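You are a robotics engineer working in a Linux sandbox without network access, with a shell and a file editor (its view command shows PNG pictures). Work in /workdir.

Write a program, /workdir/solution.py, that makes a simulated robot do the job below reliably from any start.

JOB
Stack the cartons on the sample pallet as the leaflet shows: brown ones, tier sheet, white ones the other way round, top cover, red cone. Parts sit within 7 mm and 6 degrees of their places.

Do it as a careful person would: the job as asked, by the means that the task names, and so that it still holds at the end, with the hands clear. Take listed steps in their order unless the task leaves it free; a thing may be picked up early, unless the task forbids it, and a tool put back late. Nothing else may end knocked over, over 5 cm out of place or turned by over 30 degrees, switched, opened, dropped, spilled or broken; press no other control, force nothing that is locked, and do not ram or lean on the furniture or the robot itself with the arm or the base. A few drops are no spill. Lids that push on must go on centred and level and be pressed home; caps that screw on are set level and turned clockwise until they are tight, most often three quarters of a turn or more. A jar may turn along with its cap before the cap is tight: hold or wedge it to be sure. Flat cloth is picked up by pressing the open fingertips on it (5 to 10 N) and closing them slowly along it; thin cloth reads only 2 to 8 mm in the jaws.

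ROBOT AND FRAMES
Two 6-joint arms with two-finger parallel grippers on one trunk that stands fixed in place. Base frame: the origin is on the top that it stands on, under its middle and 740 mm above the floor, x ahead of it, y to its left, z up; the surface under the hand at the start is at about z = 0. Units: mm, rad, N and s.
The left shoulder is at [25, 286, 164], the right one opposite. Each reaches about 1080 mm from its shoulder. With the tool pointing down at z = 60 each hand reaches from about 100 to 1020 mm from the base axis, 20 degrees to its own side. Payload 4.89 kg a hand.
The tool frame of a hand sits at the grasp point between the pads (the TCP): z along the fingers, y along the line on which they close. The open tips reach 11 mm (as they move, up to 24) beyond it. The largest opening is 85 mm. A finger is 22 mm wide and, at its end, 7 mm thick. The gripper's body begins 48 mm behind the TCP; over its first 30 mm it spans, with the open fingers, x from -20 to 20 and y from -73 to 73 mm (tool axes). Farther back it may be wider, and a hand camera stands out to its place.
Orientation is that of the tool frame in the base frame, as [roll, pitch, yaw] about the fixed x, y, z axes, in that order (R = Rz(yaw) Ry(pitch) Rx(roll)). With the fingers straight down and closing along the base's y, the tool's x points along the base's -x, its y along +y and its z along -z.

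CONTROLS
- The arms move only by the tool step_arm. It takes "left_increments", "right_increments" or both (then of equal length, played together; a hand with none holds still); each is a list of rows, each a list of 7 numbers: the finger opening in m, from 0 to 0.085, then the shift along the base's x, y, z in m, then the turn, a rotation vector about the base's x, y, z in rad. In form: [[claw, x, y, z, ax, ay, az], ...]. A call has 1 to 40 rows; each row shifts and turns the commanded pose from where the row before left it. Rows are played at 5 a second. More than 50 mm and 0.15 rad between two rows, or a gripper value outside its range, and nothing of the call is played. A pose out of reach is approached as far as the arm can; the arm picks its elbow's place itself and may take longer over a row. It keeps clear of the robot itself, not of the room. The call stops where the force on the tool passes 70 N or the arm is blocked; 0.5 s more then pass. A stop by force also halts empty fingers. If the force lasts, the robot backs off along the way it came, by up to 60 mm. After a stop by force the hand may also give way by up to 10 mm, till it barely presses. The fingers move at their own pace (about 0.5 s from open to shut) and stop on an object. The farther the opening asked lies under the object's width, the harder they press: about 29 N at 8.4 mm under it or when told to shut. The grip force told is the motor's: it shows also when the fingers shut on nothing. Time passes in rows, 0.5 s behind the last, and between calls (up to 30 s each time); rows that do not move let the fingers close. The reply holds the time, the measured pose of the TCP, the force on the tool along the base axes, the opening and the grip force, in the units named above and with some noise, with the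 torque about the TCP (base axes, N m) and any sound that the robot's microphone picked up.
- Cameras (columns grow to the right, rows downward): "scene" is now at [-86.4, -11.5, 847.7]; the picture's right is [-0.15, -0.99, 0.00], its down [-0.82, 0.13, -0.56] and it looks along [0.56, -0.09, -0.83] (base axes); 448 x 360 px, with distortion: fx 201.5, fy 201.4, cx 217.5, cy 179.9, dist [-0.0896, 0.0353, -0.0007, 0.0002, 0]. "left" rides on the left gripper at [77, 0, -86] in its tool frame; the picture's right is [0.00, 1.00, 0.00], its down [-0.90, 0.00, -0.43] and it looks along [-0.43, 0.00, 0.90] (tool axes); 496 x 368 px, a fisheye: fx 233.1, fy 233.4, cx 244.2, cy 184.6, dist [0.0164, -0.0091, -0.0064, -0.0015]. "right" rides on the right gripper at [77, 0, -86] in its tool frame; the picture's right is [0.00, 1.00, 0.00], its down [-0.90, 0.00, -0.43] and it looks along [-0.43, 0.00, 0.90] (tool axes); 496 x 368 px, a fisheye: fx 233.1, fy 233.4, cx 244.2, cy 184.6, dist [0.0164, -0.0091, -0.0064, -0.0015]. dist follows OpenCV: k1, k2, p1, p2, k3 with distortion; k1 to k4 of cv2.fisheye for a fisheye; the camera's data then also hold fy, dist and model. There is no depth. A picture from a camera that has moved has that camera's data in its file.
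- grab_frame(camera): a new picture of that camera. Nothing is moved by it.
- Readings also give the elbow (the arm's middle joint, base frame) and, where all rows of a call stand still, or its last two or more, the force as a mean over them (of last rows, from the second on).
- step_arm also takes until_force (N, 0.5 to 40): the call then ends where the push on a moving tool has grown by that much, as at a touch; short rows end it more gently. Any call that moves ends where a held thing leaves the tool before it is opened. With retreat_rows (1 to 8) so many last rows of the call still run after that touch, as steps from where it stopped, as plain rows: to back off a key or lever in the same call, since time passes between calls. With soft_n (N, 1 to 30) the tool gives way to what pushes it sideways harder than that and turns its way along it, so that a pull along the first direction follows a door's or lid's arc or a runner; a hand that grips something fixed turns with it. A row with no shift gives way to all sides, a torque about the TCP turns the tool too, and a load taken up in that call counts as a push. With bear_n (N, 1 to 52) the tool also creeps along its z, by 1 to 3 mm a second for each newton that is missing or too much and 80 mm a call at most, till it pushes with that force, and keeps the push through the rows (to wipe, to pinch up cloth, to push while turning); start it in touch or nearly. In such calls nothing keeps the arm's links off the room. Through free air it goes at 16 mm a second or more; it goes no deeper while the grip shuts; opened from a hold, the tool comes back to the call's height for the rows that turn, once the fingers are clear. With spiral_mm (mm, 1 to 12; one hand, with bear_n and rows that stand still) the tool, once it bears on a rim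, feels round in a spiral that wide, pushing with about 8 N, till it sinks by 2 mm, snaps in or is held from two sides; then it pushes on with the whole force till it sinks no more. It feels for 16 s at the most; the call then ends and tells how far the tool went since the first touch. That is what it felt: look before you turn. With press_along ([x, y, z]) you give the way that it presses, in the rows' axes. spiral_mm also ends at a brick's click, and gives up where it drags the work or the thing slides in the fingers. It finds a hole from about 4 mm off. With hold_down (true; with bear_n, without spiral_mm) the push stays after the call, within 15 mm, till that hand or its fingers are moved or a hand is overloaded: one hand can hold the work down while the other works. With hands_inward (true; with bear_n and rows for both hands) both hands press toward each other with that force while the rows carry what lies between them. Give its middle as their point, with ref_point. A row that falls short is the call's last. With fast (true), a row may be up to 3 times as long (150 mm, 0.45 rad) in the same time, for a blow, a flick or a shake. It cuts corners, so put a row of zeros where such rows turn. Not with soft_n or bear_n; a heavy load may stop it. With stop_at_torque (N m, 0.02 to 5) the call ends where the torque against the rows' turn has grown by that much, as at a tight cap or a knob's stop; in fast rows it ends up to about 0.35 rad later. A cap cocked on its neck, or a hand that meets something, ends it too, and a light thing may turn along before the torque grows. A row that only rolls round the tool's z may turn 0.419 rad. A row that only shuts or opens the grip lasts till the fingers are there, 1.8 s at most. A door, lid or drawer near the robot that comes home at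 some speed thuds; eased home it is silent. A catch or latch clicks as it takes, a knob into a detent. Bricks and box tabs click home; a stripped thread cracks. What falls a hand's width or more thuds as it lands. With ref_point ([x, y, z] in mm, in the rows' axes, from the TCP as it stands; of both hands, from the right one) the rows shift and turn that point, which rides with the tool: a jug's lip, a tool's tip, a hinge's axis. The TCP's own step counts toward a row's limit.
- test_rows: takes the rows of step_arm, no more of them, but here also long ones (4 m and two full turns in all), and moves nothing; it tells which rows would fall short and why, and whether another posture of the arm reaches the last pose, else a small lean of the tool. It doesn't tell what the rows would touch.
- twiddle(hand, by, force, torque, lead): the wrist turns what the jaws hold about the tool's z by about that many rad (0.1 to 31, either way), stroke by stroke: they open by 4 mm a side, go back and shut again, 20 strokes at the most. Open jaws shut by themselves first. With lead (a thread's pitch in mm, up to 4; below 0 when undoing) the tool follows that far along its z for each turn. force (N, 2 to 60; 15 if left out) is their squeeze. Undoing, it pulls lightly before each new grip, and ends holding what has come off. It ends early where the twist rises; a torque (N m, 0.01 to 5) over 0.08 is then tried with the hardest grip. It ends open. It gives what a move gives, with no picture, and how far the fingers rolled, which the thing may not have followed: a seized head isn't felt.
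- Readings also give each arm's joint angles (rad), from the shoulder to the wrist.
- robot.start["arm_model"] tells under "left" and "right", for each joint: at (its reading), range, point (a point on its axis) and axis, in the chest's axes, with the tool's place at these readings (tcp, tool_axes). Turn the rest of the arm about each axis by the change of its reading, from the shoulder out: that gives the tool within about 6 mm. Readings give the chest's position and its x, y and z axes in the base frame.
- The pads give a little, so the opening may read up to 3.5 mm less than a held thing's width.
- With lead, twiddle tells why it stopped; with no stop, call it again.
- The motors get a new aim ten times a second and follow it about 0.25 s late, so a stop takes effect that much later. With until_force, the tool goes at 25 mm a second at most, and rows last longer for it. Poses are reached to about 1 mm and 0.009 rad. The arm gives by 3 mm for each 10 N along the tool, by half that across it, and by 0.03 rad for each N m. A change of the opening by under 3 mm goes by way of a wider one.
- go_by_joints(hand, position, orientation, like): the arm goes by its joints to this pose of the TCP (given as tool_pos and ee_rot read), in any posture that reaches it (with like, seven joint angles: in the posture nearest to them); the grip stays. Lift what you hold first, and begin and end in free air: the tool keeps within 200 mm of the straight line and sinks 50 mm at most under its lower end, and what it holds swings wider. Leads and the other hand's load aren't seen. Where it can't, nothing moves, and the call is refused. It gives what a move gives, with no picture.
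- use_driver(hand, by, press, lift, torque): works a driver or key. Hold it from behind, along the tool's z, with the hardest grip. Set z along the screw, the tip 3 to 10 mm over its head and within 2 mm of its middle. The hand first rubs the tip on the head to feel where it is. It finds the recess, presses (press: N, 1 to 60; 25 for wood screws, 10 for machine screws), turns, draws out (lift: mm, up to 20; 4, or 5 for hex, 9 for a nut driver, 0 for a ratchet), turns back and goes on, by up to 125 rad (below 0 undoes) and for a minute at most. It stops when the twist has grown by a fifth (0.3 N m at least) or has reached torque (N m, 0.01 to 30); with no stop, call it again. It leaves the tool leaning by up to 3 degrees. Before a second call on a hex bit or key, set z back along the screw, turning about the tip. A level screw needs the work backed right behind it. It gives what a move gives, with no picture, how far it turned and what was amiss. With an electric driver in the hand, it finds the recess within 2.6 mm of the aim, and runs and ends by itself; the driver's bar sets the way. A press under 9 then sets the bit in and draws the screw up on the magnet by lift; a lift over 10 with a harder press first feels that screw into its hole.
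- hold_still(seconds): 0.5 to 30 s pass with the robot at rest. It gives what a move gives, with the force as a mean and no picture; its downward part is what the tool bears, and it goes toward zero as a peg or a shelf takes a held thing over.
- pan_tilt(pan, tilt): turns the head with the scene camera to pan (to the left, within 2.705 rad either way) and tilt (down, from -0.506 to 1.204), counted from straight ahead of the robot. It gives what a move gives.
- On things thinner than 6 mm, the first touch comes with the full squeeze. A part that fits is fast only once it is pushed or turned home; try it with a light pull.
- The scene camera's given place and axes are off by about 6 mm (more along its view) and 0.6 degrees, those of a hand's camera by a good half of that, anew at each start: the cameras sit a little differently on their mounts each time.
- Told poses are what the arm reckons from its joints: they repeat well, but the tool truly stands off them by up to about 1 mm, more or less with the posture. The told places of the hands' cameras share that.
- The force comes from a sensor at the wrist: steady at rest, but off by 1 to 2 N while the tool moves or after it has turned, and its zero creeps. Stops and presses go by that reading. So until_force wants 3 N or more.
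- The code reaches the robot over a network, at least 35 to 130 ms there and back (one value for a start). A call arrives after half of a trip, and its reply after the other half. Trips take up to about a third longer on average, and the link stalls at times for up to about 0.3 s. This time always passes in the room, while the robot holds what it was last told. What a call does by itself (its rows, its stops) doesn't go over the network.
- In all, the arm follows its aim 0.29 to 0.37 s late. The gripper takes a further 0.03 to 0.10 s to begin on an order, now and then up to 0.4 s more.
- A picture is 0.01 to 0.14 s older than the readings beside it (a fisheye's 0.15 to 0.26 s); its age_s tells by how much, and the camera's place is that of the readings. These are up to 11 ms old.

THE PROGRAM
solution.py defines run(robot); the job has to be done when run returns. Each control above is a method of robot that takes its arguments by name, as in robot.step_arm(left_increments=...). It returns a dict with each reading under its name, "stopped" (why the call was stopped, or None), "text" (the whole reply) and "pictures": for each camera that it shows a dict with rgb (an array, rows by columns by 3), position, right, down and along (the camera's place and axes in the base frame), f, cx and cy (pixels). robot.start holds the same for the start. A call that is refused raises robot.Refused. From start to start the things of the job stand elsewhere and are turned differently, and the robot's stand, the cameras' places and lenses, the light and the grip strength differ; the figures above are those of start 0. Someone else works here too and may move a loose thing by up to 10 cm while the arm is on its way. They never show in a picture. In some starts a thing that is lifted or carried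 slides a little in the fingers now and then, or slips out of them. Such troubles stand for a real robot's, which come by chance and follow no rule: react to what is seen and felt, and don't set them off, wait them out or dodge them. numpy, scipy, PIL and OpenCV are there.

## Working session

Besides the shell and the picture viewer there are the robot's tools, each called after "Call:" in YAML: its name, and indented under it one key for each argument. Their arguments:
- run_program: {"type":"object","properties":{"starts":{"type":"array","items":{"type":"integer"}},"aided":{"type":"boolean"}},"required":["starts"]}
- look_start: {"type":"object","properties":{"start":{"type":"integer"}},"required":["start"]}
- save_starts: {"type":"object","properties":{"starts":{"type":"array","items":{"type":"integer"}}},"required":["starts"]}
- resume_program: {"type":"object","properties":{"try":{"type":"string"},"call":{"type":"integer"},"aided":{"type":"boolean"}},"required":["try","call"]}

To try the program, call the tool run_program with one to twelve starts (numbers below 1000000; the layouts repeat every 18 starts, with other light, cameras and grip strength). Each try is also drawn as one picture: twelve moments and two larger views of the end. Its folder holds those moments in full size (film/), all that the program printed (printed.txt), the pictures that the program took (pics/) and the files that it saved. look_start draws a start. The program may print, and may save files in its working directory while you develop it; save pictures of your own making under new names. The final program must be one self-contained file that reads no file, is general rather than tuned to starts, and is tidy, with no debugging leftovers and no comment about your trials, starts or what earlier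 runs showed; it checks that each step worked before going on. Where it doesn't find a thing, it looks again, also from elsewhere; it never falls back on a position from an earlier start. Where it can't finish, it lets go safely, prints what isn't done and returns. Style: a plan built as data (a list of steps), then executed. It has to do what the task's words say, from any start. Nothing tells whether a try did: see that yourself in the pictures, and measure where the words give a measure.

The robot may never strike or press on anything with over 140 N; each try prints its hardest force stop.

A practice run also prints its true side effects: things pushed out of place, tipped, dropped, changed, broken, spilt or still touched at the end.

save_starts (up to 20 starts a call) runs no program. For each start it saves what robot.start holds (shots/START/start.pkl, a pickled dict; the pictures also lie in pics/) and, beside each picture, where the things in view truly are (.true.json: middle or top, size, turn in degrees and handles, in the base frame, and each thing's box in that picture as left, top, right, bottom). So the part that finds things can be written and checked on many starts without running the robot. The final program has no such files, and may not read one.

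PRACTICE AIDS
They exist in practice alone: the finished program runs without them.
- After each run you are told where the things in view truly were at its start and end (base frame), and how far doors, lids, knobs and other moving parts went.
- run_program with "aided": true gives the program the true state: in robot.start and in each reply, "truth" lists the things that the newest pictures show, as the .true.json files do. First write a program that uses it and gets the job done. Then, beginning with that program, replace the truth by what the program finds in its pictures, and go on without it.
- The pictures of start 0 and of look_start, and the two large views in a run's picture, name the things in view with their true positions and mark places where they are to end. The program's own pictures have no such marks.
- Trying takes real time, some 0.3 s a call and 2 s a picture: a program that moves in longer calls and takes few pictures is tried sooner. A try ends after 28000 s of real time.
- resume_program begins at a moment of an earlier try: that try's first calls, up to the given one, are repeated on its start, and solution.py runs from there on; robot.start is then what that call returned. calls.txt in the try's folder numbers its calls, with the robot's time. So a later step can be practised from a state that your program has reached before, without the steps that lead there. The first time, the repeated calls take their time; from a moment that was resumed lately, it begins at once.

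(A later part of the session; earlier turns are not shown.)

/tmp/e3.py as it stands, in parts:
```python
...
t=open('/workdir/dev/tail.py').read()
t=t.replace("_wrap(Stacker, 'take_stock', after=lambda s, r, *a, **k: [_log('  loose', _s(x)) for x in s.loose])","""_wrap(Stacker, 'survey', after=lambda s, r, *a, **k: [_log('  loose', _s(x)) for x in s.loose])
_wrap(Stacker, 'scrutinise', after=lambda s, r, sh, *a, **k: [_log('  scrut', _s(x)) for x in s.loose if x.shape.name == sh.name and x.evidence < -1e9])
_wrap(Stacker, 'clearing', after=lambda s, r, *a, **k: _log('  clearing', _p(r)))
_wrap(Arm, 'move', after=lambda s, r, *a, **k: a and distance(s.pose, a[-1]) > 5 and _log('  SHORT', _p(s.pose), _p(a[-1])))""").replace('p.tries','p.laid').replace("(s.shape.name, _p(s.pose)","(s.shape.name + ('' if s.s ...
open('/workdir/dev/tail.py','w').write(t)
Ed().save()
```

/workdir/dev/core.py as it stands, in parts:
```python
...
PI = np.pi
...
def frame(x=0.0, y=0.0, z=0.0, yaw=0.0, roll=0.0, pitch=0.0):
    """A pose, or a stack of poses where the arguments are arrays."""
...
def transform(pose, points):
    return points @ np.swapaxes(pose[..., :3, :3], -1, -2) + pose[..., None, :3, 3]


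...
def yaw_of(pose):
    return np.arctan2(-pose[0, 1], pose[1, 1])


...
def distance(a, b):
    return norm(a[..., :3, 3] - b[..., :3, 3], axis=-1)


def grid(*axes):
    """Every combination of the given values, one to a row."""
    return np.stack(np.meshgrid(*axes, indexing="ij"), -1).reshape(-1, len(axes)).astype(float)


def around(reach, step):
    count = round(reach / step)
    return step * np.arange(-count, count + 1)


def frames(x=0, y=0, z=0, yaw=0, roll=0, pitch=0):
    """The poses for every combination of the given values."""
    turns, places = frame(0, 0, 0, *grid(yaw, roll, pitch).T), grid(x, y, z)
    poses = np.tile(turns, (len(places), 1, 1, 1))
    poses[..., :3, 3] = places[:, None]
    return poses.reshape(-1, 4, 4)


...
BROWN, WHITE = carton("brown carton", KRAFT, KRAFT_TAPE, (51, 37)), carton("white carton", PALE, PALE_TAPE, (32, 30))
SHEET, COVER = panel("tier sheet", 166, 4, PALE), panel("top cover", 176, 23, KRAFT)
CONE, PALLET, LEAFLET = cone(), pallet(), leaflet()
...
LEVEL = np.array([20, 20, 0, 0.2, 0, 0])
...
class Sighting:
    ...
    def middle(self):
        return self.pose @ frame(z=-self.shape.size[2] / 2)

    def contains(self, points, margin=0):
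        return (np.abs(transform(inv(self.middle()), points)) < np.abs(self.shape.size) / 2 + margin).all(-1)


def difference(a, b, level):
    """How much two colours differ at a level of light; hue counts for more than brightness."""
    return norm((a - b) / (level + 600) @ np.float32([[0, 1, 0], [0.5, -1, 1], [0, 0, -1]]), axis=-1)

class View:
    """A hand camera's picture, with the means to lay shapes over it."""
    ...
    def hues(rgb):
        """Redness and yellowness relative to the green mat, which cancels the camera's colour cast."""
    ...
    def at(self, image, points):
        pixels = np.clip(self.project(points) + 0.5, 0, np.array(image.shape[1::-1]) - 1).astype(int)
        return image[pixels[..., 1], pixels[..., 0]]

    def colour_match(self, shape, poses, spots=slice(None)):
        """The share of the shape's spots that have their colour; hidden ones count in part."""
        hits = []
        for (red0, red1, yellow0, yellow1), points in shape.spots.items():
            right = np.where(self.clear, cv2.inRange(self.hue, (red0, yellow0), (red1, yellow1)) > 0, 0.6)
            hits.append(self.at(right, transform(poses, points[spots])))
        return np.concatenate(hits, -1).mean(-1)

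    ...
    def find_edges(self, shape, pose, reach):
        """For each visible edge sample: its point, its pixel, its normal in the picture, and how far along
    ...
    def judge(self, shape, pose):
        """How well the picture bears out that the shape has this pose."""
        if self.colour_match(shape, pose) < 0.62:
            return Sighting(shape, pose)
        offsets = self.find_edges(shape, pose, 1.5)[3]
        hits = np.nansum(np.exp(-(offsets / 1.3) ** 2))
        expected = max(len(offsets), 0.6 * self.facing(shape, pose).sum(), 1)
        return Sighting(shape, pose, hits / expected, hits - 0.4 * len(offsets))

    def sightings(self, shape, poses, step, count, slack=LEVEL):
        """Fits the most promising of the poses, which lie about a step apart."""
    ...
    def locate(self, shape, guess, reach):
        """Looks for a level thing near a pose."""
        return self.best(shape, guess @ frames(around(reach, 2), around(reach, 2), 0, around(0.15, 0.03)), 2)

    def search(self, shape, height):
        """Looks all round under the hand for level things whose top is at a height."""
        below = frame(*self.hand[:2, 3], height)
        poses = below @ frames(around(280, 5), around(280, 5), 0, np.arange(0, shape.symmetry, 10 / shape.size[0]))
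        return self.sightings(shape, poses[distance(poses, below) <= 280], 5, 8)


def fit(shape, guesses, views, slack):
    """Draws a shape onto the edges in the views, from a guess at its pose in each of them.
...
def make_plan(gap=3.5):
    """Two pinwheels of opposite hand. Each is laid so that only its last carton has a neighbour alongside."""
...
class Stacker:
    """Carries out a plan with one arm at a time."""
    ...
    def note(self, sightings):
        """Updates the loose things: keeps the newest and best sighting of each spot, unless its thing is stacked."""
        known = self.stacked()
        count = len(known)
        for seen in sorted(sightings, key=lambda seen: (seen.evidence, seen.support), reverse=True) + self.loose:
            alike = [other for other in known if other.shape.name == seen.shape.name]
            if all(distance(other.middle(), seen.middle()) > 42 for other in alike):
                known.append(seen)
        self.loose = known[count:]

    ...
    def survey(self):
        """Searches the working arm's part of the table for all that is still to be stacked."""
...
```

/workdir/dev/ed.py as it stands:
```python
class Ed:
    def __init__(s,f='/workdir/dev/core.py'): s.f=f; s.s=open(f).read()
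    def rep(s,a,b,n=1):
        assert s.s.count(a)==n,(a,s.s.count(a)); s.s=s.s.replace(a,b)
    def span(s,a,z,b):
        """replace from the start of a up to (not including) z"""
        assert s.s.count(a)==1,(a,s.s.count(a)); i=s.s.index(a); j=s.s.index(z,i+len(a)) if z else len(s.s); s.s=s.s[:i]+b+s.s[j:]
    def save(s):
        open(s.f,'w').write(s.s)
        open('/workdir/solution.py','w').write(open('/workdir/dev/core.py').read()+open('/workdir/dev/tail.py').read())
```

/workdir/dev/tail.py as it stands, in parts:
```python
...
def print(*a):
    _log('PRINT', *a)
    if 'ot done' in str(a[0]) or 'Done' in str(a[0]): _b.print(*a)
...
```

```bash
cd /workdir; awk '$1>640 && $1<790' runs/022_start86/log.txt | cut -c1-175; echo; awk '$1>310 && $1<372' runs/022_start84/log.txt | grep -v scrut | cut -c1-190
```

```text
 640.3 c284     inspect pic 74 white carton [ 463.  -176.3  150.    89.9    0.     0. ] sup 0.93 ev 51 ERR [-0.  -0.3 -0.5 -0.1] tilt 0
 640.3 c284     inspect pic 74 white carton [ 546.3 -206.9  150.  -180.     0.     0. ] sup 0.96 ev 50 ERR [ 0.3 -0.9 -0.5  0. ] tilt 0
 640.3 c284   done xxxxxxx....
 640.3 c284 STEP white carton 3
 640.3 c284   chose right white carton [ 511.5 -596.3   55.    89.2    0.     0. ] sup 0.95 ev 52 ERR [-0.5 -1.3 -0.5  0.2] tilt 0
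 640.3 c284   hold [  0.   0.   9. 180.   0.   0.]  []
 646.0 c287     pick pic 75 white carton [ 511.5 -596.3   55.    89.2    0.     0. ] sup 0.00 ev -inf ERR [-0.5 -1.3 -0.5  0.2] tilt 0
 646.0 c287 PRINT Upset: the white carton is not where it was
 652.5 c291     inspect pic 76 white carton [ 462.6 -176.5  150.    89.9    0.     0. ] sup 0.71 ev 28 ERR [-0.4 -0.5 -0.5 -0.1] tilt 0
 652.5 c291     inspect pic 76 white carton [ 546.2 -206.7  150.   179.4    0.     0. ] sup 0.79 ev 31 ERR [ 0.2 -0.7 -0.5 -0.6] tilt 0
 652.5 c291   done xxxxxxx....
 664.8 c298   scrut white carton [ 512.2 -595.7   52.1  -90.8   11.9   -4.6] sup 0.72 ev -inf ERR [ 5.8 -3.  -2.7  0.2] tilt 0
 664.8 c298 STEP white carton 3
 664.8 c298   chose right white carton [ 512.2 -595.7   52.1  -90.8   11.9   -4.6] sup 0.72 ev -inf ERR [ 5.8 -3.  -2.7  0.2] tilt 0
 664.8 c298   hold [ 0.  0.  9. -0.  0.  0.]  []
 700.5 c302   clearing [ 420.  -719.8   55.   -56.4    0.     0. ]
 706.2 c305     pick pic 82 white carton [ 511.8 -597.6   52.2  -90.9   11.9   -4.6] sup 0.63 ev 33 ERR [ 5.4 -4.8 -2.7  0.1] tilt 0
 708.0 c307     pick pic 83 white carton [ 511.7 -598.1   52.2  -91.1   11.9   -4.5] sup 0.47 ev 10 ERR [ 5.3 -5.4 -2.6 -0.1] tilt 0
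 708.0 c307 PRINT Upset: the white carton is not where it was
 715.3 c311     inspect pic 84 white carton [ 462.7 -177.1  150.    90.1    0.     0. ] sup 0.93 ev 48 ERR [-0.3 -1.1 -0.5  0.1] tilt 0
 715.3 c311     inspect pic 84 white carton [ 546.1 -207.5  150.   179.8    0.     0. ] sup 0.96 ev 45 ERR [ 0.1 -1.5 -0.5 -0.2] tilt 0
 715.3 c311   done xxxxxxx....
 727.8 c318   scrut white carton [ 512.  -596.1   54.6   88.5    0.7    0.9] sup 0.65 ev -inf ERR [-0.3 -1.5 -0.9 -0.5] tilt 0
 727.8 c318 STEP white carton 3
 727.8 c318   chose right white carton [ 512.  -596.1   54.6   88.5    0.7    0.9] sup 0.65 ev -inf ERR [-0.3 -1.5 -0.9 -0.5] tilt 0
 727.8 c318   hold [  0.   0.   9. 180.   0.   0.]  []
 762.9 c321     pick pic 88 white carton [ 511.6 -595.6   54.6   89.2    0.8    0.9] sup 0.76 ev 53 ERR [-0.8 -1.  -0.9  0.2] tilt 0
 764.7 c323     pick pic 89 white carton [ 511.9 -596.5   54.6   89.1    0.8    0.9] sup 0.85 ev 66 ERR [-0.5 -1.9 -0.9  0.1] tilt 0
 769.1 c325     feel False short by [0.5 0.3 0.3] op 64.5 grip 0.0 F [0.1, 0.1, 0.3] [-0.01, 0.02, -0.01]
 773.5 c329     check_hold pic 90 white carton [ 511.9 -597.4  139.2  -90.8   -0.2    0.2] sup 0.93 ev 62 ERR [-0.2 -1.3 -0.3  0.2] tilt 0 inhand [ 0.5 -0.5  8.6 -0.   0.9  1.
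 780.8 c332     check_hold pic 91 white carton [ 576.9 -121.9  245.3   89.6    0.9    0.8] sup 0.80 ev 50 ERR [ 0.4 -0.3 -0.2 -0.4] tilt 1 inhand [ 0.1 -0.2  9.1 -0.   0.9  0.
 787.2 c334     feel True short by [-0.  -0.5  9.8] op 49.2 grip 15.4 F [0.5, -0.2, 1.7] [0.08, 0.08, 0.01]

 313.1 c146     check_hold pic 44 brown carton [ 577.7 -176.8  184.5   89.7    0.2   -0.2] sup 0.92 ev 58 ERR [-0.3  1.3 -0.  -0.3] tilt 0 inhand [ 0.4 -0.5  8.9 -0.   0.2 -0.2]
 319.4 c148     feel True short by [-0.  -0.2 14.3] op 49.2 grip 13.1 F [0.0, -0.1, 0.0] [-0.01, 0.01, 0.03]
 323.9 c152     inspect pic 45 brown carton [ 462.4 -121.9   91.   -90.6    0.     0. ] sup 0.96 ev 50 ERR [-0.6  1.1 -0.5  0.4] tilt 0
 323.9 c152     inspect pic 45 brown carton [545.8 -92.1  91.  179.9   0.    0. ] sup 0.97 ev 45 ERR [-0.2  1.9 -0.5 -0.1] tilt 0
 323.9 c152     inspect pic 45 brown carton [ 577.  -177.6   91.    90.2    0.     0. ] sup 0.94 ev 52 ERR [-1.   1.4 -0.5  0.2] tilt 0
 323.9 c152   done xxx........
 323.9 c152 STEP brown carton 4
 323.9 c152   chose right brown carton [ 666.1 -359.6   54.5   88.1   -0.    -0.2] sup 0.77 ev -inf ERR [ 0.1  1.5 -1.   0.1] tilt 0
 323.9 c152   hold [-12.   0.   9. 180.   0.   0.]  []
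 331.7 c155     pick pic 46 brown carton [ 666.3 -359.8   54.5   87.9   -0.    -0.2] sup 0.82 ev 61 ERR [ 0.3  1.3 -1.  -0.1] tilt 0
 333.5 c157     pick pic 47 brown carton [ 666.2 -359.4   54.5   87.9   -0.    -0.2] sup 0.78 ev 56 ERR [ 0.2  1.7 -1.  -0.1] tilt 0
 337.5 c159     feel False short by [ 0.3  0.  -0.1] op 64.0 grip 0.1 F [-0.2, 0.1, -0.3] [0.02, -0.05, 0.02]
 342.6 c163     check_hold pic 48 brown carton [ 667.1 -360.   138.7  -92.1   -0.1    0.1] sup 0.93 ev 61 ERR [ 0.1  1.1  0.2 -0.1] tilt 0 inhand [-11.3   0.5   9.3   0.2   0.    0.4]
 348.0 c166     check_hold pic 49 brown carton [ 495.1 -208.2  185.     0.2    0.6    0.7] sup 0.94 ev 61 ERR [-0.2  1.  -0.5  0.2] tilt 1 inhand [-11.3   0.1   9.5   0.3   0.1   0.5]
 354.5 c168     feel True short by [0.7 0.3 9. ] op 49.2 grip 13.4 F [-0.7, 0.1, -0.3] [-0.04, -0.11, 0.0]
 359.2 c172     inspect pic 50 brown carton [ 463.1 -122.4   91.   -90.6    0.     0. ] sup 0.97 ev 54 ERR [ 0.1  0.6 -0.5  0.4] tilt 0
 359.2 c172     inspect pic 50 brown carton [546.1 -92.8  91.  180.    0.    0. ] sup 0.97 ev 51 ERR [ 0.1  1.2 -0.5 -0. ] tilt 0
 359.2 c172     inspect pic 50 brown carton [ 577.6 -171.9   91.    90.3    0.     0. ] sup 0.93 ev 43 ERR [-0.4  7.1 -0.5  0.3] tilt 0
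 359.2 c172     inspect pic 50 brown carton [ 494.1 -207.4   91.     0.1    0.     0. ] sup 0.97 ev 55 ERR [ 0.1  0.6 -0.5  0.1] tilt 0
 371.5 c179   done xx?x.......
 371.5 c179 STEP brown carton 3
 371.5 c179   chose right brown carton [ 577.2 -178.    90.8  -89.8   -0.5    0.1] sup 0.71 ev -inf ERR [-1.1  1.1 -0.6  0.2] tilt 0
 371.5 c179   hold [-12.   0.   9. 180.   0.   0.]  []
```

```bash
cd /workdir; cat > dev/p3.py <<'E'
import sys,pickle; sys.path.insert(0,'dev')
from core import *
np.set_printoptions(linewidth=200, precision=2, suppress=True)
def pp(s): return (s.pose[:3,3],round(np.degrees(yaw_of(s.pose)),1),round(s.support,2),round(s.evidence,1))
P=pickle.load(open('runs/022_start86/pics.pkl','rb'))
V=lambda i:View(P[i],P[i]['hand'],P[i]['opening'],P[i]['mount'])
T=frame(511.5,-596.3,55,np.radians(89.2))
ims=[P[i]['rgb'] for i in (75,76,78)]
for i in (75,77,78,79,82,83,88,89):
    v=V(i); print(i,v.colour_match(WHITE,T),[np.median(v.at(v.hue,transform(T,p)),0) for p in WHITE.spots.values()],[np.median(v.at(P[i]['rgb'],transform(T,p)),0) for p in WHITE.spots.values()])
P=pickle.load(open('runs/022_start84/pics.pkl','rb'))
v=V(50); T=frame(577.3,-177.2,91,PI/2)
print(*[pp(s) for s in v.sightings(BROWN,T@frames(around(40,2),around(40,2),0,around(.15,.03)),2,8)],sep='\n'); print(pp(v.judge(BROWN,fit(BROWN,[T],[v],LEVEL))))
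ims.append(P[50]['rgb'])
cv2.imwrite('dev/t.png',cv2.resize(np.vstack([np.hstack(ims[:2]),np.hstack(ims[2:])])[...,::-1],None,fx=1.4,fy=1.4,interpolation=cv2.INTER_CUBIC))
E
python dev/p3.py 2>&1 | sed 's/np.float64//g; s/array//g'
```

```text
75 0.5833333333333334 [([ 0.2 , -0.16], dtype=float32), ([ 0.2, -0.2], dtype=float32)] [([255., 255., 245.]), ([255., 255., 255.])]
77 1.0 [([ 0.2 , -0.08], dtype=float32), ([ 0.2, -0.2], dtype=float32)] [([254.5, 254.5, 224.5]), ([255. , 254.5, 254.5])]
78 1.0 [([0.2 , 0.09], dtype=float32), ([ 0.2 , -0.21], dtype=float32)] [([255. , 246.5, 179.5]), ([255. , 254.5, 255. ])]
79 1.0 [([0.2 , 0.07], dtype=float32), ([ 0.2 , -0.21], dtype=float32)] [([255., 249., 186.]), ([255., 255., 255.])]
82 1.0 [([ 0.2 , -0.02], dtype=float32), ([ 0.2 , -0.21], dtype=float32)] [([254.5, 253.5, 209.5]), ([255., 255., 254.])]
83 1.0 [([0.2 , 0.09], dtype=float32), ([ 0.2 , -0.21], dtype=float32)] [([254. , 243. , 178.5]), ([254.5, 254.5, 255. ])]
88 1.0 [([ 0.2 , -0.08], dtype=float32), ([ 0.2, -0.2], dtype=float32)] [([255. , 255. , 224.5]), ([255. , 254.5, 254. ])]
89 1.0 [([ 0.2 , -0.01], dtype=float32), ([ 0.2 , -0.21], dtype=float32)] [([255. , 254.5, 207.5]), ([255. , 255. , 253.5])]
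(([ 577.67, -178.86,   91.  ]), (90.3), (0.95), (42.7))
(([ 577.61, -171.94,   91.  ]), (90.3), (0.93), (42.9))
(([ 577.53, -159.48,   91.  ]), (90.4), (0.73), (31.9))
(([ 577.67, -178.86,   91.  ]), (90.3), (0.95), (42.8))
(([ 564.26, -178.44,   91.  ]), (90.6), (0.61), (17.8))
(([ 577.72, -188.16,   91.  ]), (90.3), (0.74), (25.1))
(([ 577.44, -149.1 ,   91.  ]), (90.5), (0.62), (20.7))
(([ 577.73, -188.16,   91.  ]), (90.3), (0.74), (25.1))
(([ 577.67, -178.86,   91.  ]), (90.3), (0.95), (42.7))
```

View /workdir/dev/t.png

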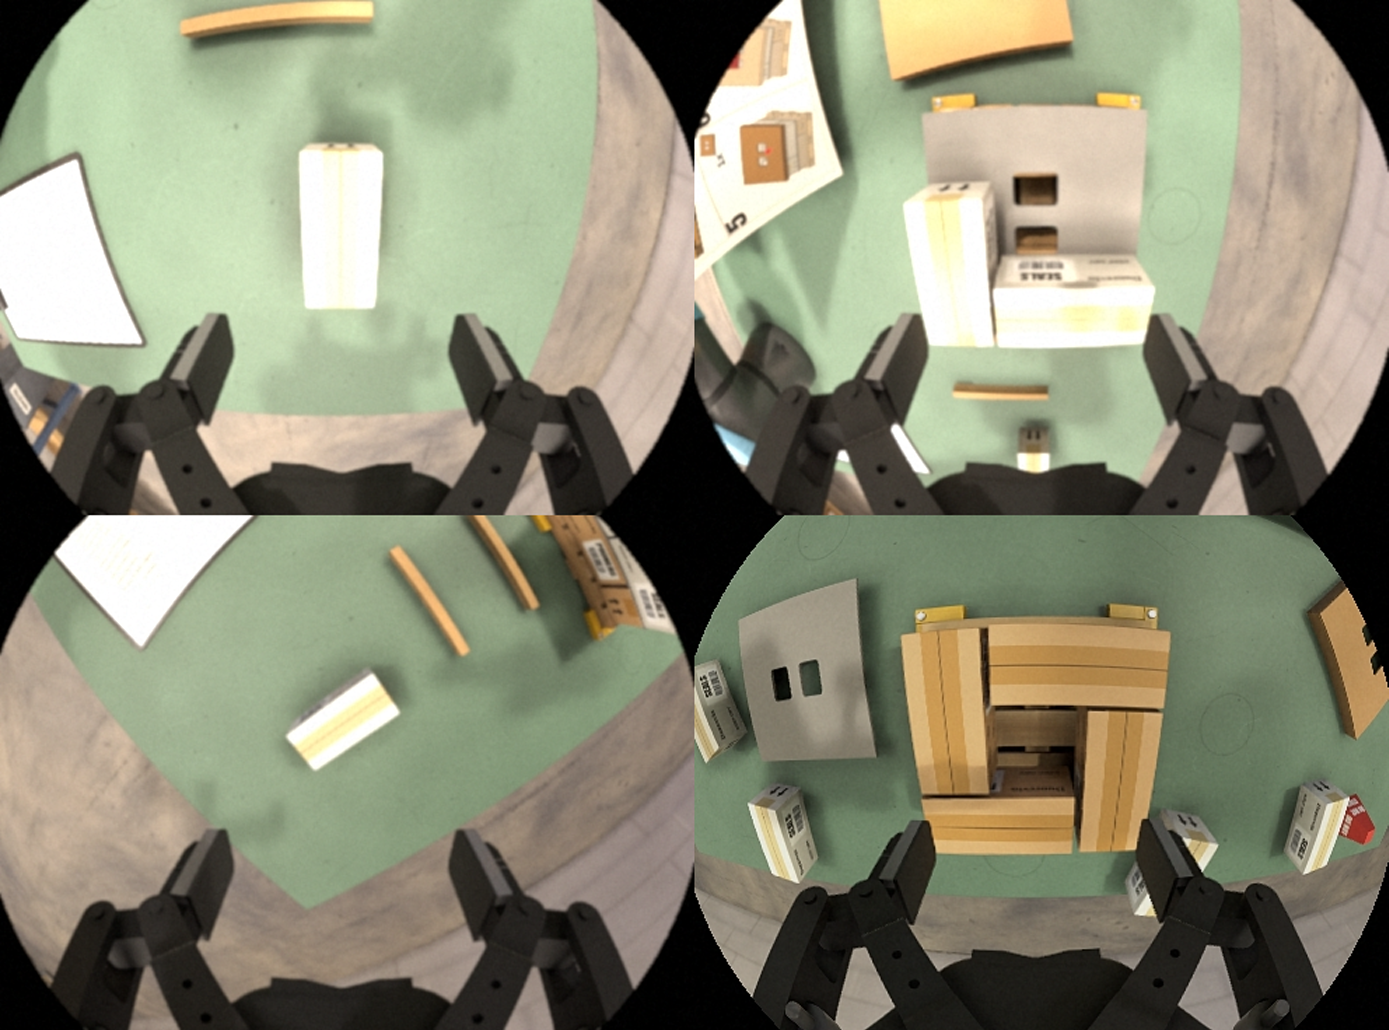

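```bash
cd /workdir; python - <<'E'
import sys; sys.path.insert(0,'/workdir/dev')
from ed import Ed
e=Ed()
e.rep('''        self.hue = self.hues(np.sqrt(self.light))
''','''        self.hue = self.hues(np.sqrt(self.light))
        self.washed_out = self.light.min(2) > 230 ** 2
''')
e.rep('''hidden ones count in part."""''','''hidden and washed-out ones count in part."""''')
e.rep('''            right = np.where(self.clear, cv2.inRange(self.hue, (red0, yellow0), (red1, yellow1)) > 0, 0.6)
''','''            right = cv2.inRange(self.hue, (red0, yellow0), (red1, yellow1)) > 0
            right = np.where(self.clear, np.maximum(right, 0.3 * self.washed_out), 0.6)
''')
e.rep("poses = poses[self.colour_match(shape, poses) > 0.7]","poses = poses[self.colour_match(shape, poses) > 0.64]")
e.rep("height + 100, yaw_of(arm.pose)), claw=85)","height + 100, yaw_of(arm.pose)) @ frame(35), claw=85)")
e.save()
E
cat > dev/p4.py <<'E'
import sys,pickle,time; sys.path.insert(0,'dev')
from core import *
np.set_printoptions(linewidth=200, precision=1, suppress=True)
def pp(s): return (s.pose[:3,3],round(np.degrees(yaw_of(s.pose)),1),round(s.support,2),round(s.evidence,1))
P=pickle.load(open('runs/022_start86/pics.pkl','rb'))
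def V(i,g=1):
    p=dict(P[i],rgb=np.clip(P[i]['rgb']*float(g),0,255).astype('uint8')); return View(p,p['hand'],p['opening'],p['mount'])
T=frame(511.5,-596.3,55,np.radians(89.2))
for g in (1,1.1,1.2):
  for i in (75,88,89): print(g,i,pp(V(i,g).locate(WHITE,T,40)))
for i in [i for i,p in enumerate(P) if p['tag']=='survey']:
    t=time.time(); print(i,[(s.shape.name[:5],round(s.support,2)) for sh in (WHITE,BROWN,SHEET,COVER,CONE) for s in V(i).search(sh,22 if sh is SHEET else sh.size[2]) if s.support>.5],round(time.time()-t,1))
E
python dev/p4.py 2>&1 | sed 's/np.float64//g; s/array//g; s/[(),'"'"']//g'
```

```text
1 75 [ 511.8 -597.1   55. ] 88.6 0.51 10.8
1 88 [ 511.7 -596.7   55. ] 89.2 0.85 43.2
1 89 [ 511.9 -596.5   55. ] 89.1 0.9 48.1
1.1 75 [ 512.4 -596.8   55. ] 89.4 0.47 7.2
1.1 88 [ 511.8 -596.5   55. ] 89.1 0.57 16.4
1.1 89 [ 511.8 -596.4   55. ] 89.1 0.78 36.3
1.2 75 [ 512.9 -596.7   55. ] 89.5 0.41 0.9
1.2 88 [ 512.1 -596.5   55. ] 89.2 0.49 8.6
1.2 89 [ 511.8 -596.4   55. ] 89.2 0.68 27.2
0 [white 0.78 white 0.56 white 0.62 white 0.59 white 0.73 brown 0.61 top c 0.88 top c 0.88 top c 0.88 top c 0.89 top c 0.88 top c 0.89 top c 0.88 red c 0.97 red c 0.91 red c 0.97 red c 0.91 red c 0.58] 4.8
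1 [white 0.88 white 0.87 white 0.62 white 0.66 white 0.58 white 0.54 brown 0.9 brown 0.93 brown 0.57 brown 0.93 brown 0.58 brown 0.51 top c 0.84 top c 0.85 red c 0.96 red c 0.96 red c 0.96 red c 0.96] 5.5
2 [white 0.97 white 0.75 white 0.73 white 0.5 white 0.65 white 0.97 brown 0.92 brown 0.93 brown 0.9 brown 0.9 brown 0.67 brown 0.9 brown 0.59 tier  0.89 tier  0.88 tier  0.88 tier  0.89 tier  0.86 tier  0.88 top c 0.79 top c 0.79 top c 0.51 top c 0.79] 6.5
32 [white 0.77 white 0.59 white 0.65 white 0.77 brown 0.97 brown 0.96 brown 0.65 brown 0.78 brown 0.5 brown 0.92 tier  0.99 tier  0.99 tier  0.99 tier  0.53 tier  0.98 tier  0.99] 5.8
33 [white 0.98 white 0.94 white 0.6 white 0.66 brown 0.99 brown 0.79 brown 0.62 brown 0.58 tier  0.98 tier  0.98 tier  0.52 tier  0.98 tier  0.98] 3.8
116 [] 3.3
117 [white 0.63 brown 0.52 red c 0.59] 4.4
118 [] 5.2
```

```bash
cd /workdir; python - <<'E'
import sys; sys.path.insert(0,'/workdir/dev')
from ed import Ed
e=Ed()
e.rep('''        offsets = self.find_edges(shape, pose, 1.5)[3]
''','''        points, _, _, offsets = self.find_edges(shape, pose, 1.5)
        offsets = offsets[np.isfinite(offsets) | ~self.at(self.washed_out, transform(pose, points))]
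''')
e.rep('''/ 2 + margin).all(-1)
''','''/ 2 + margin).all(-1)

    def overlaps(self, other):
        core = grid(*3 * [around(0.35, 0.35)]) * self.shape.size
        return other.contains(transform(self.middle(), core), 2).any()
''')
e.rep('''            alike = [other for other in known if other.shape.name == seen.shape.name]
            if all(distance(other.middle(), seen.middle()) > 42 for other in alike):
''','''            if not any(seen.overlaps(other) for other in known if other.shape.name == seen.shape.name):
''')
e.save()
E
python dev/p4.py 2>&1 | sed 's/np.float64//g; s/array//g; s/[(),'"'"']//g' | cut -c1-150; cat dev/s2.py
```

```text
1 75 [ 511.8 -597.1   55. ] 88.6 0.72 22.0
1 88 [ 511.7 -596.7   55. ] 89.2 0.85 43.2
1 89 [ 511.9 -596.5   55. ] 89.1 0.9 48.1
1.1 75 [ 512.4 -596.8   55. ] 89.4 0.79 24.0
1.1 88 [ 511.8 -596.5   55. ] 89.1 0.82 28.0
1.1 89 [ 511.8 -596.4   55. ] 89.1 0.86 39.9
1.2 75 [ 512.9 -596.7   55. ] 89.5 0.68 21.3
1.2 88 [ 512.1 -596.5   55. ] 89.2 0.77 22.6
1.2 89 [ 511.8 -596.4   55. ] 89.2 0.82 33.6
0 [white 0.78 white 0.64 white 0.62 white 0.62 white 0.73 brown 0.61 top c 0.88 top c 0.88 top c 0.88 top c 0.89 top c 0.88 top c 0.89 top c 0.88 red 
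1 [white 0.88 white 0.87 white 0.62 white 0.66 white 0.56 white 0.68 white 0.6 brown 0.9 brown 0.93 brown 0.57 brown 0.93 brown 0.58 brown 0.51 top c 
2 [white 0.97 white 0.78 white 0.76 white 0.51 white 0.52 white 0.67 white 0.97 brown 0.92 brown 0.93 brown 0.9 brown 0.9 brown 0.67 brown 0.9 brown 0
32 [white 0.77 white 0.63 white 0.68 white 0.77 brown 0.97 brown 0.96 brown 0.65 brown 0.78 brown 0.5 brown 0.92 tier  0.99 tier  0.99 tier  0.99 tier
33 [white 0.98 white 0.94 white 0.6 white 0.64 white 0.56 white 0.69 white 0.52 brown 0.99 brown 0.79 brown 0.62 brown 0.58 tier  0.98 tier  0.98 tier
116 [] 3.2
117 [white 0.63 brown 0.52 red c 0.59] 4.4
118 [white 0.5] 5.4
import pickle,numpy as np,cv2,sys,time
sys.path.insert(0,'dev')
from core import *
np.set_printoptions(precision=1,suppress=True,linewidth=200)
D=pickle.load(open('dev/drops.pkl','rb'))
SH={s.name:s for s in (BROWN,WHITE,CONE,COVER,SHEET)}
N={'pourer carton':'brown carton','seal carton':'white carton','small tier sheet':'tier sheet','top cover':'top cover','warning cone':'red cone'}
def one(k):
    P,T=D[k]; views=[View(p,p['hand'],p['opening'],p['mount']) for p in P]; t0=time.time()
    sh=SH[P[0]['shape']]; out=[]
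    for v in [sh.in_full(),*sh.toppled]: out+=triangulate(v,frame(*P[0]['c']),views)
    T=[t for t in T if N.get(t['name'])==P[0]['shape']]
    txt=f"{k} {P[0]['shape']} {time.time()-t0:.0f}s"
    mid=lambda s:(s.pose@frame(z=-s.shape.size[2]/2)@frame(-10*(s.shape.size[0]==80)))[:3,3]
    out.sort(key=lambda s:-s.support)
    for t in T:
        if np.abs(t['centre'][:2]-P[0]['c']).max()>190: continue
        c=[s for s in out if norm(mid(s)-t['centre'])<35]
        if not c: txt+=f"\n    MISS {t['centre']} {t['tilt']}"; continue
        s=c[0]; alt=[q for q in c if abs(q.pose[:3,2]@s.pose[:3,2])>0.8 and (q.shape is not s.shape or (s.shape.foot is not None and q.pose[:3,0]@s.pose[:3,0]<0))]
        if t['tilt'] or s.support<0.65 or s.shape.foot is not None or norm(mid(s)-t['centre'])>3:
          txt+=f"\n    {t['centre']} tilt {t['tilt']}: foot {s.shape.foot and round(s.shape.foot,1)} tilt {np.degrees(np.arccos(s.pose[2,2])):.0f} sup {s.support:.2f} err {mid(s)-t['centre']}"+(f" alt {alt[0].shape.foot and round(alt[0].shape.foot,1)} {alt[0].support:.2f}" if alt else '')
    f=[s for s in out if all(norm(mid(s)-t['centre'])>35 for t in T)]
    if f and f[0].support>0.48: txt+=f"\n    false {mid(f[0])} {f[0].support:.2f} {f[0].shape.foot}"
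    return txt
if __name__=='__main__':
    from multiprocessing import Pool
    with Pool(2) as p:
        for t in p.imap(one,[int(a) for a in sys.argv[1:]] or range(len(D))): print(t,flush=True)
```

```bash
cd /workdir; cat > dev/p5.py <<'E'
import sys,pickle,glob,time; sys.path.insert(0,'dev')
import core; from core import *
from multiprocessing import Pool
np.set_printoptions(linewidth=200, precision=0, suppress=True)
cv2.setNumThreads(1)
N={'pourer carton':'brown carton','seal carton':'white carton','small tier sheet':'tier sheet','top cover':'top cover','warning cone':'red cone'}
def one(a):
    f,g=a
    P=pickle.load(open(f,'rb')); out=[]
    if [p.get('tag') for p in P[:6]]!=['survey']*3+['calibrate']*3: return ''
    allT=[t for p in P for t in p['truth']]
    lf=[t for t in allT if t['name']=='leaflet'][0]; pal=[t for t in allT if t['name']=='sample pallet'][0]
    for side,n in (('left',3),('right',2)):
        I=[i for i,p in enumerate(P) if p['tag']=='survey' and p['cam']==side][:n]
        if len(I)<n: continue
        mount=[p['mount'] for p in P if p['cam']==side][-1]
        it=iter(I)
        class A:
            calibrated=True; lookouts=I
            def rise(s,*a,**k): pass
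            def look(s,i):
                p=dict(P[i],rgb=np.clip(P[i]['rgb']*g,0,255).astype('uint8')); return View(p,p['hand'],p['opening'],mount)
        S=Stacker.__new__(Stacker); S.arm=A(); S.left=None; S.plan=make_plan(); S.loose=[]; S.deck=frame(*pal['centre'][:2],36)
        class L: pose=frame(*lf['centre'][:2],0,np.radians(lf['yaw']-90)) if side=='left' else frame(200,30,58)
        S.leaflet=L; S.survey()
        T={tuple(t['centre']):N[t['name']] for i in I for t in P[i]['truth'] if t['name'] in N and t['centre'][2]<40}
        for s in S.loose:
            d=min([norm(s.pose[:2,3]-c[:2]) for c,nm in T.items() if nm==s.shape.name]+[999])
            if d>8: out.append(f"{side} FALSE {s.shape.name[:5]} {s.pose[:2,3]} {s.support:.2f} ev {s.evidence:.0f} d {d:.0f}")
        for c,nm in T.items():
            if (c[1]>-200 if side=='left' else c[1]<-100) and min([norm(s.pose[:2,3]-c[:2]) for s in S.loose if nm==s.shape.name]+[999])>30: out.append(f"{side} MISS {nm[:5]} {c}")
    return f"{f[5:16]} {g} "+'; '.join(out) if out else ''
if __name__=='__main__':
    fs={f.split('start')[1]:f for f in sorted(glob.glob('runs/0[12]*/pics.pkl')) if f[5:8] not in('024','027')}.values()
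    for r in Pool(2).imap(one,[(f,k) for f in fs for k in map(float,sys.argv[1:])]):
        if r: print(r,flush=True)
E
OMP_NUM_THREADS=1 OPENBLAS_NUM_THREADS=1 python dev/p5.py 1 1.3 > /tmp/p5.txt 2>&1; cat /tmp/p5.txt
```

```text
Still running in the background as job /tmp/bash_jobs.1000/8c04dc0f447b (pid 6210).
```

```bash
cut -c1-260 /tmp/p5.txt
```

```text
016_start55 1.3 left FALSE white [654. 198.] 0.75 ev 29 d 14; left FALSE white [619. 351.] 0.73 ev 27 d 13
015_start56 1.3 left MISS white (632.0, 190.0, 28.0); right FALSE white [ 611. -608.] 0.79 ev 37 d 15
015_start59 1.3 right MISS brown (691.0, -166.0, 28.0)
015_start60 1.3 left MISS white (652.0, 343.0, 28.0)
017_start62 1.0 left FALSE white [ 647. -442.] 0.69 ev 22 d 39
017_start62 1.3 left FALSE white [ 647. -442.] 0.68 ev 21 d 39
016_start64 1.3 left MISS white (659.0, 114.0, 28.0); left MISS white (675.0, 201.0, 28.0)
016_start65 1.0 left FALSE white [ 609. -466.] 0.73 ev 31 d 8
016_start65 1.3 left FALSE white [ 609. -465.] 0.77 ev 34 d 9; right FALSE white [ 656. -715.] 0.68 ev 27 d 16
018_start66 1.3 left FALSE white [642. 230.] 0.81 ev 37 d 15
016_start71 1.3 left MISS white (658.0, 208.0, 28.0); right MISS brown (469.0, -611.0, 28.0)
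018_start72 1.3 left FALSE brown [658.  87.] 0.78 ev 37 d 12; left MISS white (624.0, 147.0, 28.0); left MISS white (597.0, 301.0, 28.0)
019_start73 1.3 left FALSE white [651. 169.] 0.89 ev 47 d 15
019_start74 1.3 right FALSE white [ 612. -608.] 0.75 ev 27 d 14
019_start75 1.3 left FALSE white [614. 310.] 0.73 ev 31 d 38; left MISS white (631.0, 344.0, 28.0)
021_start90 1.3 right FALSE white [ 633. -487.] 0.76 ev 33 d 17; right FALSE white [ 635. -653.] 0.79 ev 29 d 16
022_start81 1.3 left FALSE white [645. 163.] 0.85 ev 34 d 15; left FALSE white [678. 299.] 0.73 ev 31 d 16
022_start86 1.3 left FALSE white [611.  29.] 0.94 ev 51 d 116; left FALSE white [ 668. -154.] 0.91 ev 41 d 267; left FALSE red c [643. 240.] 0.51 ev 7 d 21; left MISS white (655.0, 137.0, 28.0); right FALSE brown [ 619. -298.] 0.75 ev 33 d 18; right MISS brown
022_start87 1.0 right MISS brown (705.0, -104.0, 25.0)
022_start87 1.3 left FALSE white [558. 375.] 0.89 ev 39 d 16; left MISS brown (686.0, 272.0, 28.0); right MISS brown (705.0, -104.0, 25.0)
```

```bash
cd /workdir; cat dev/core.py dev/tail.py > solution.py
```

```text
(no output)
```

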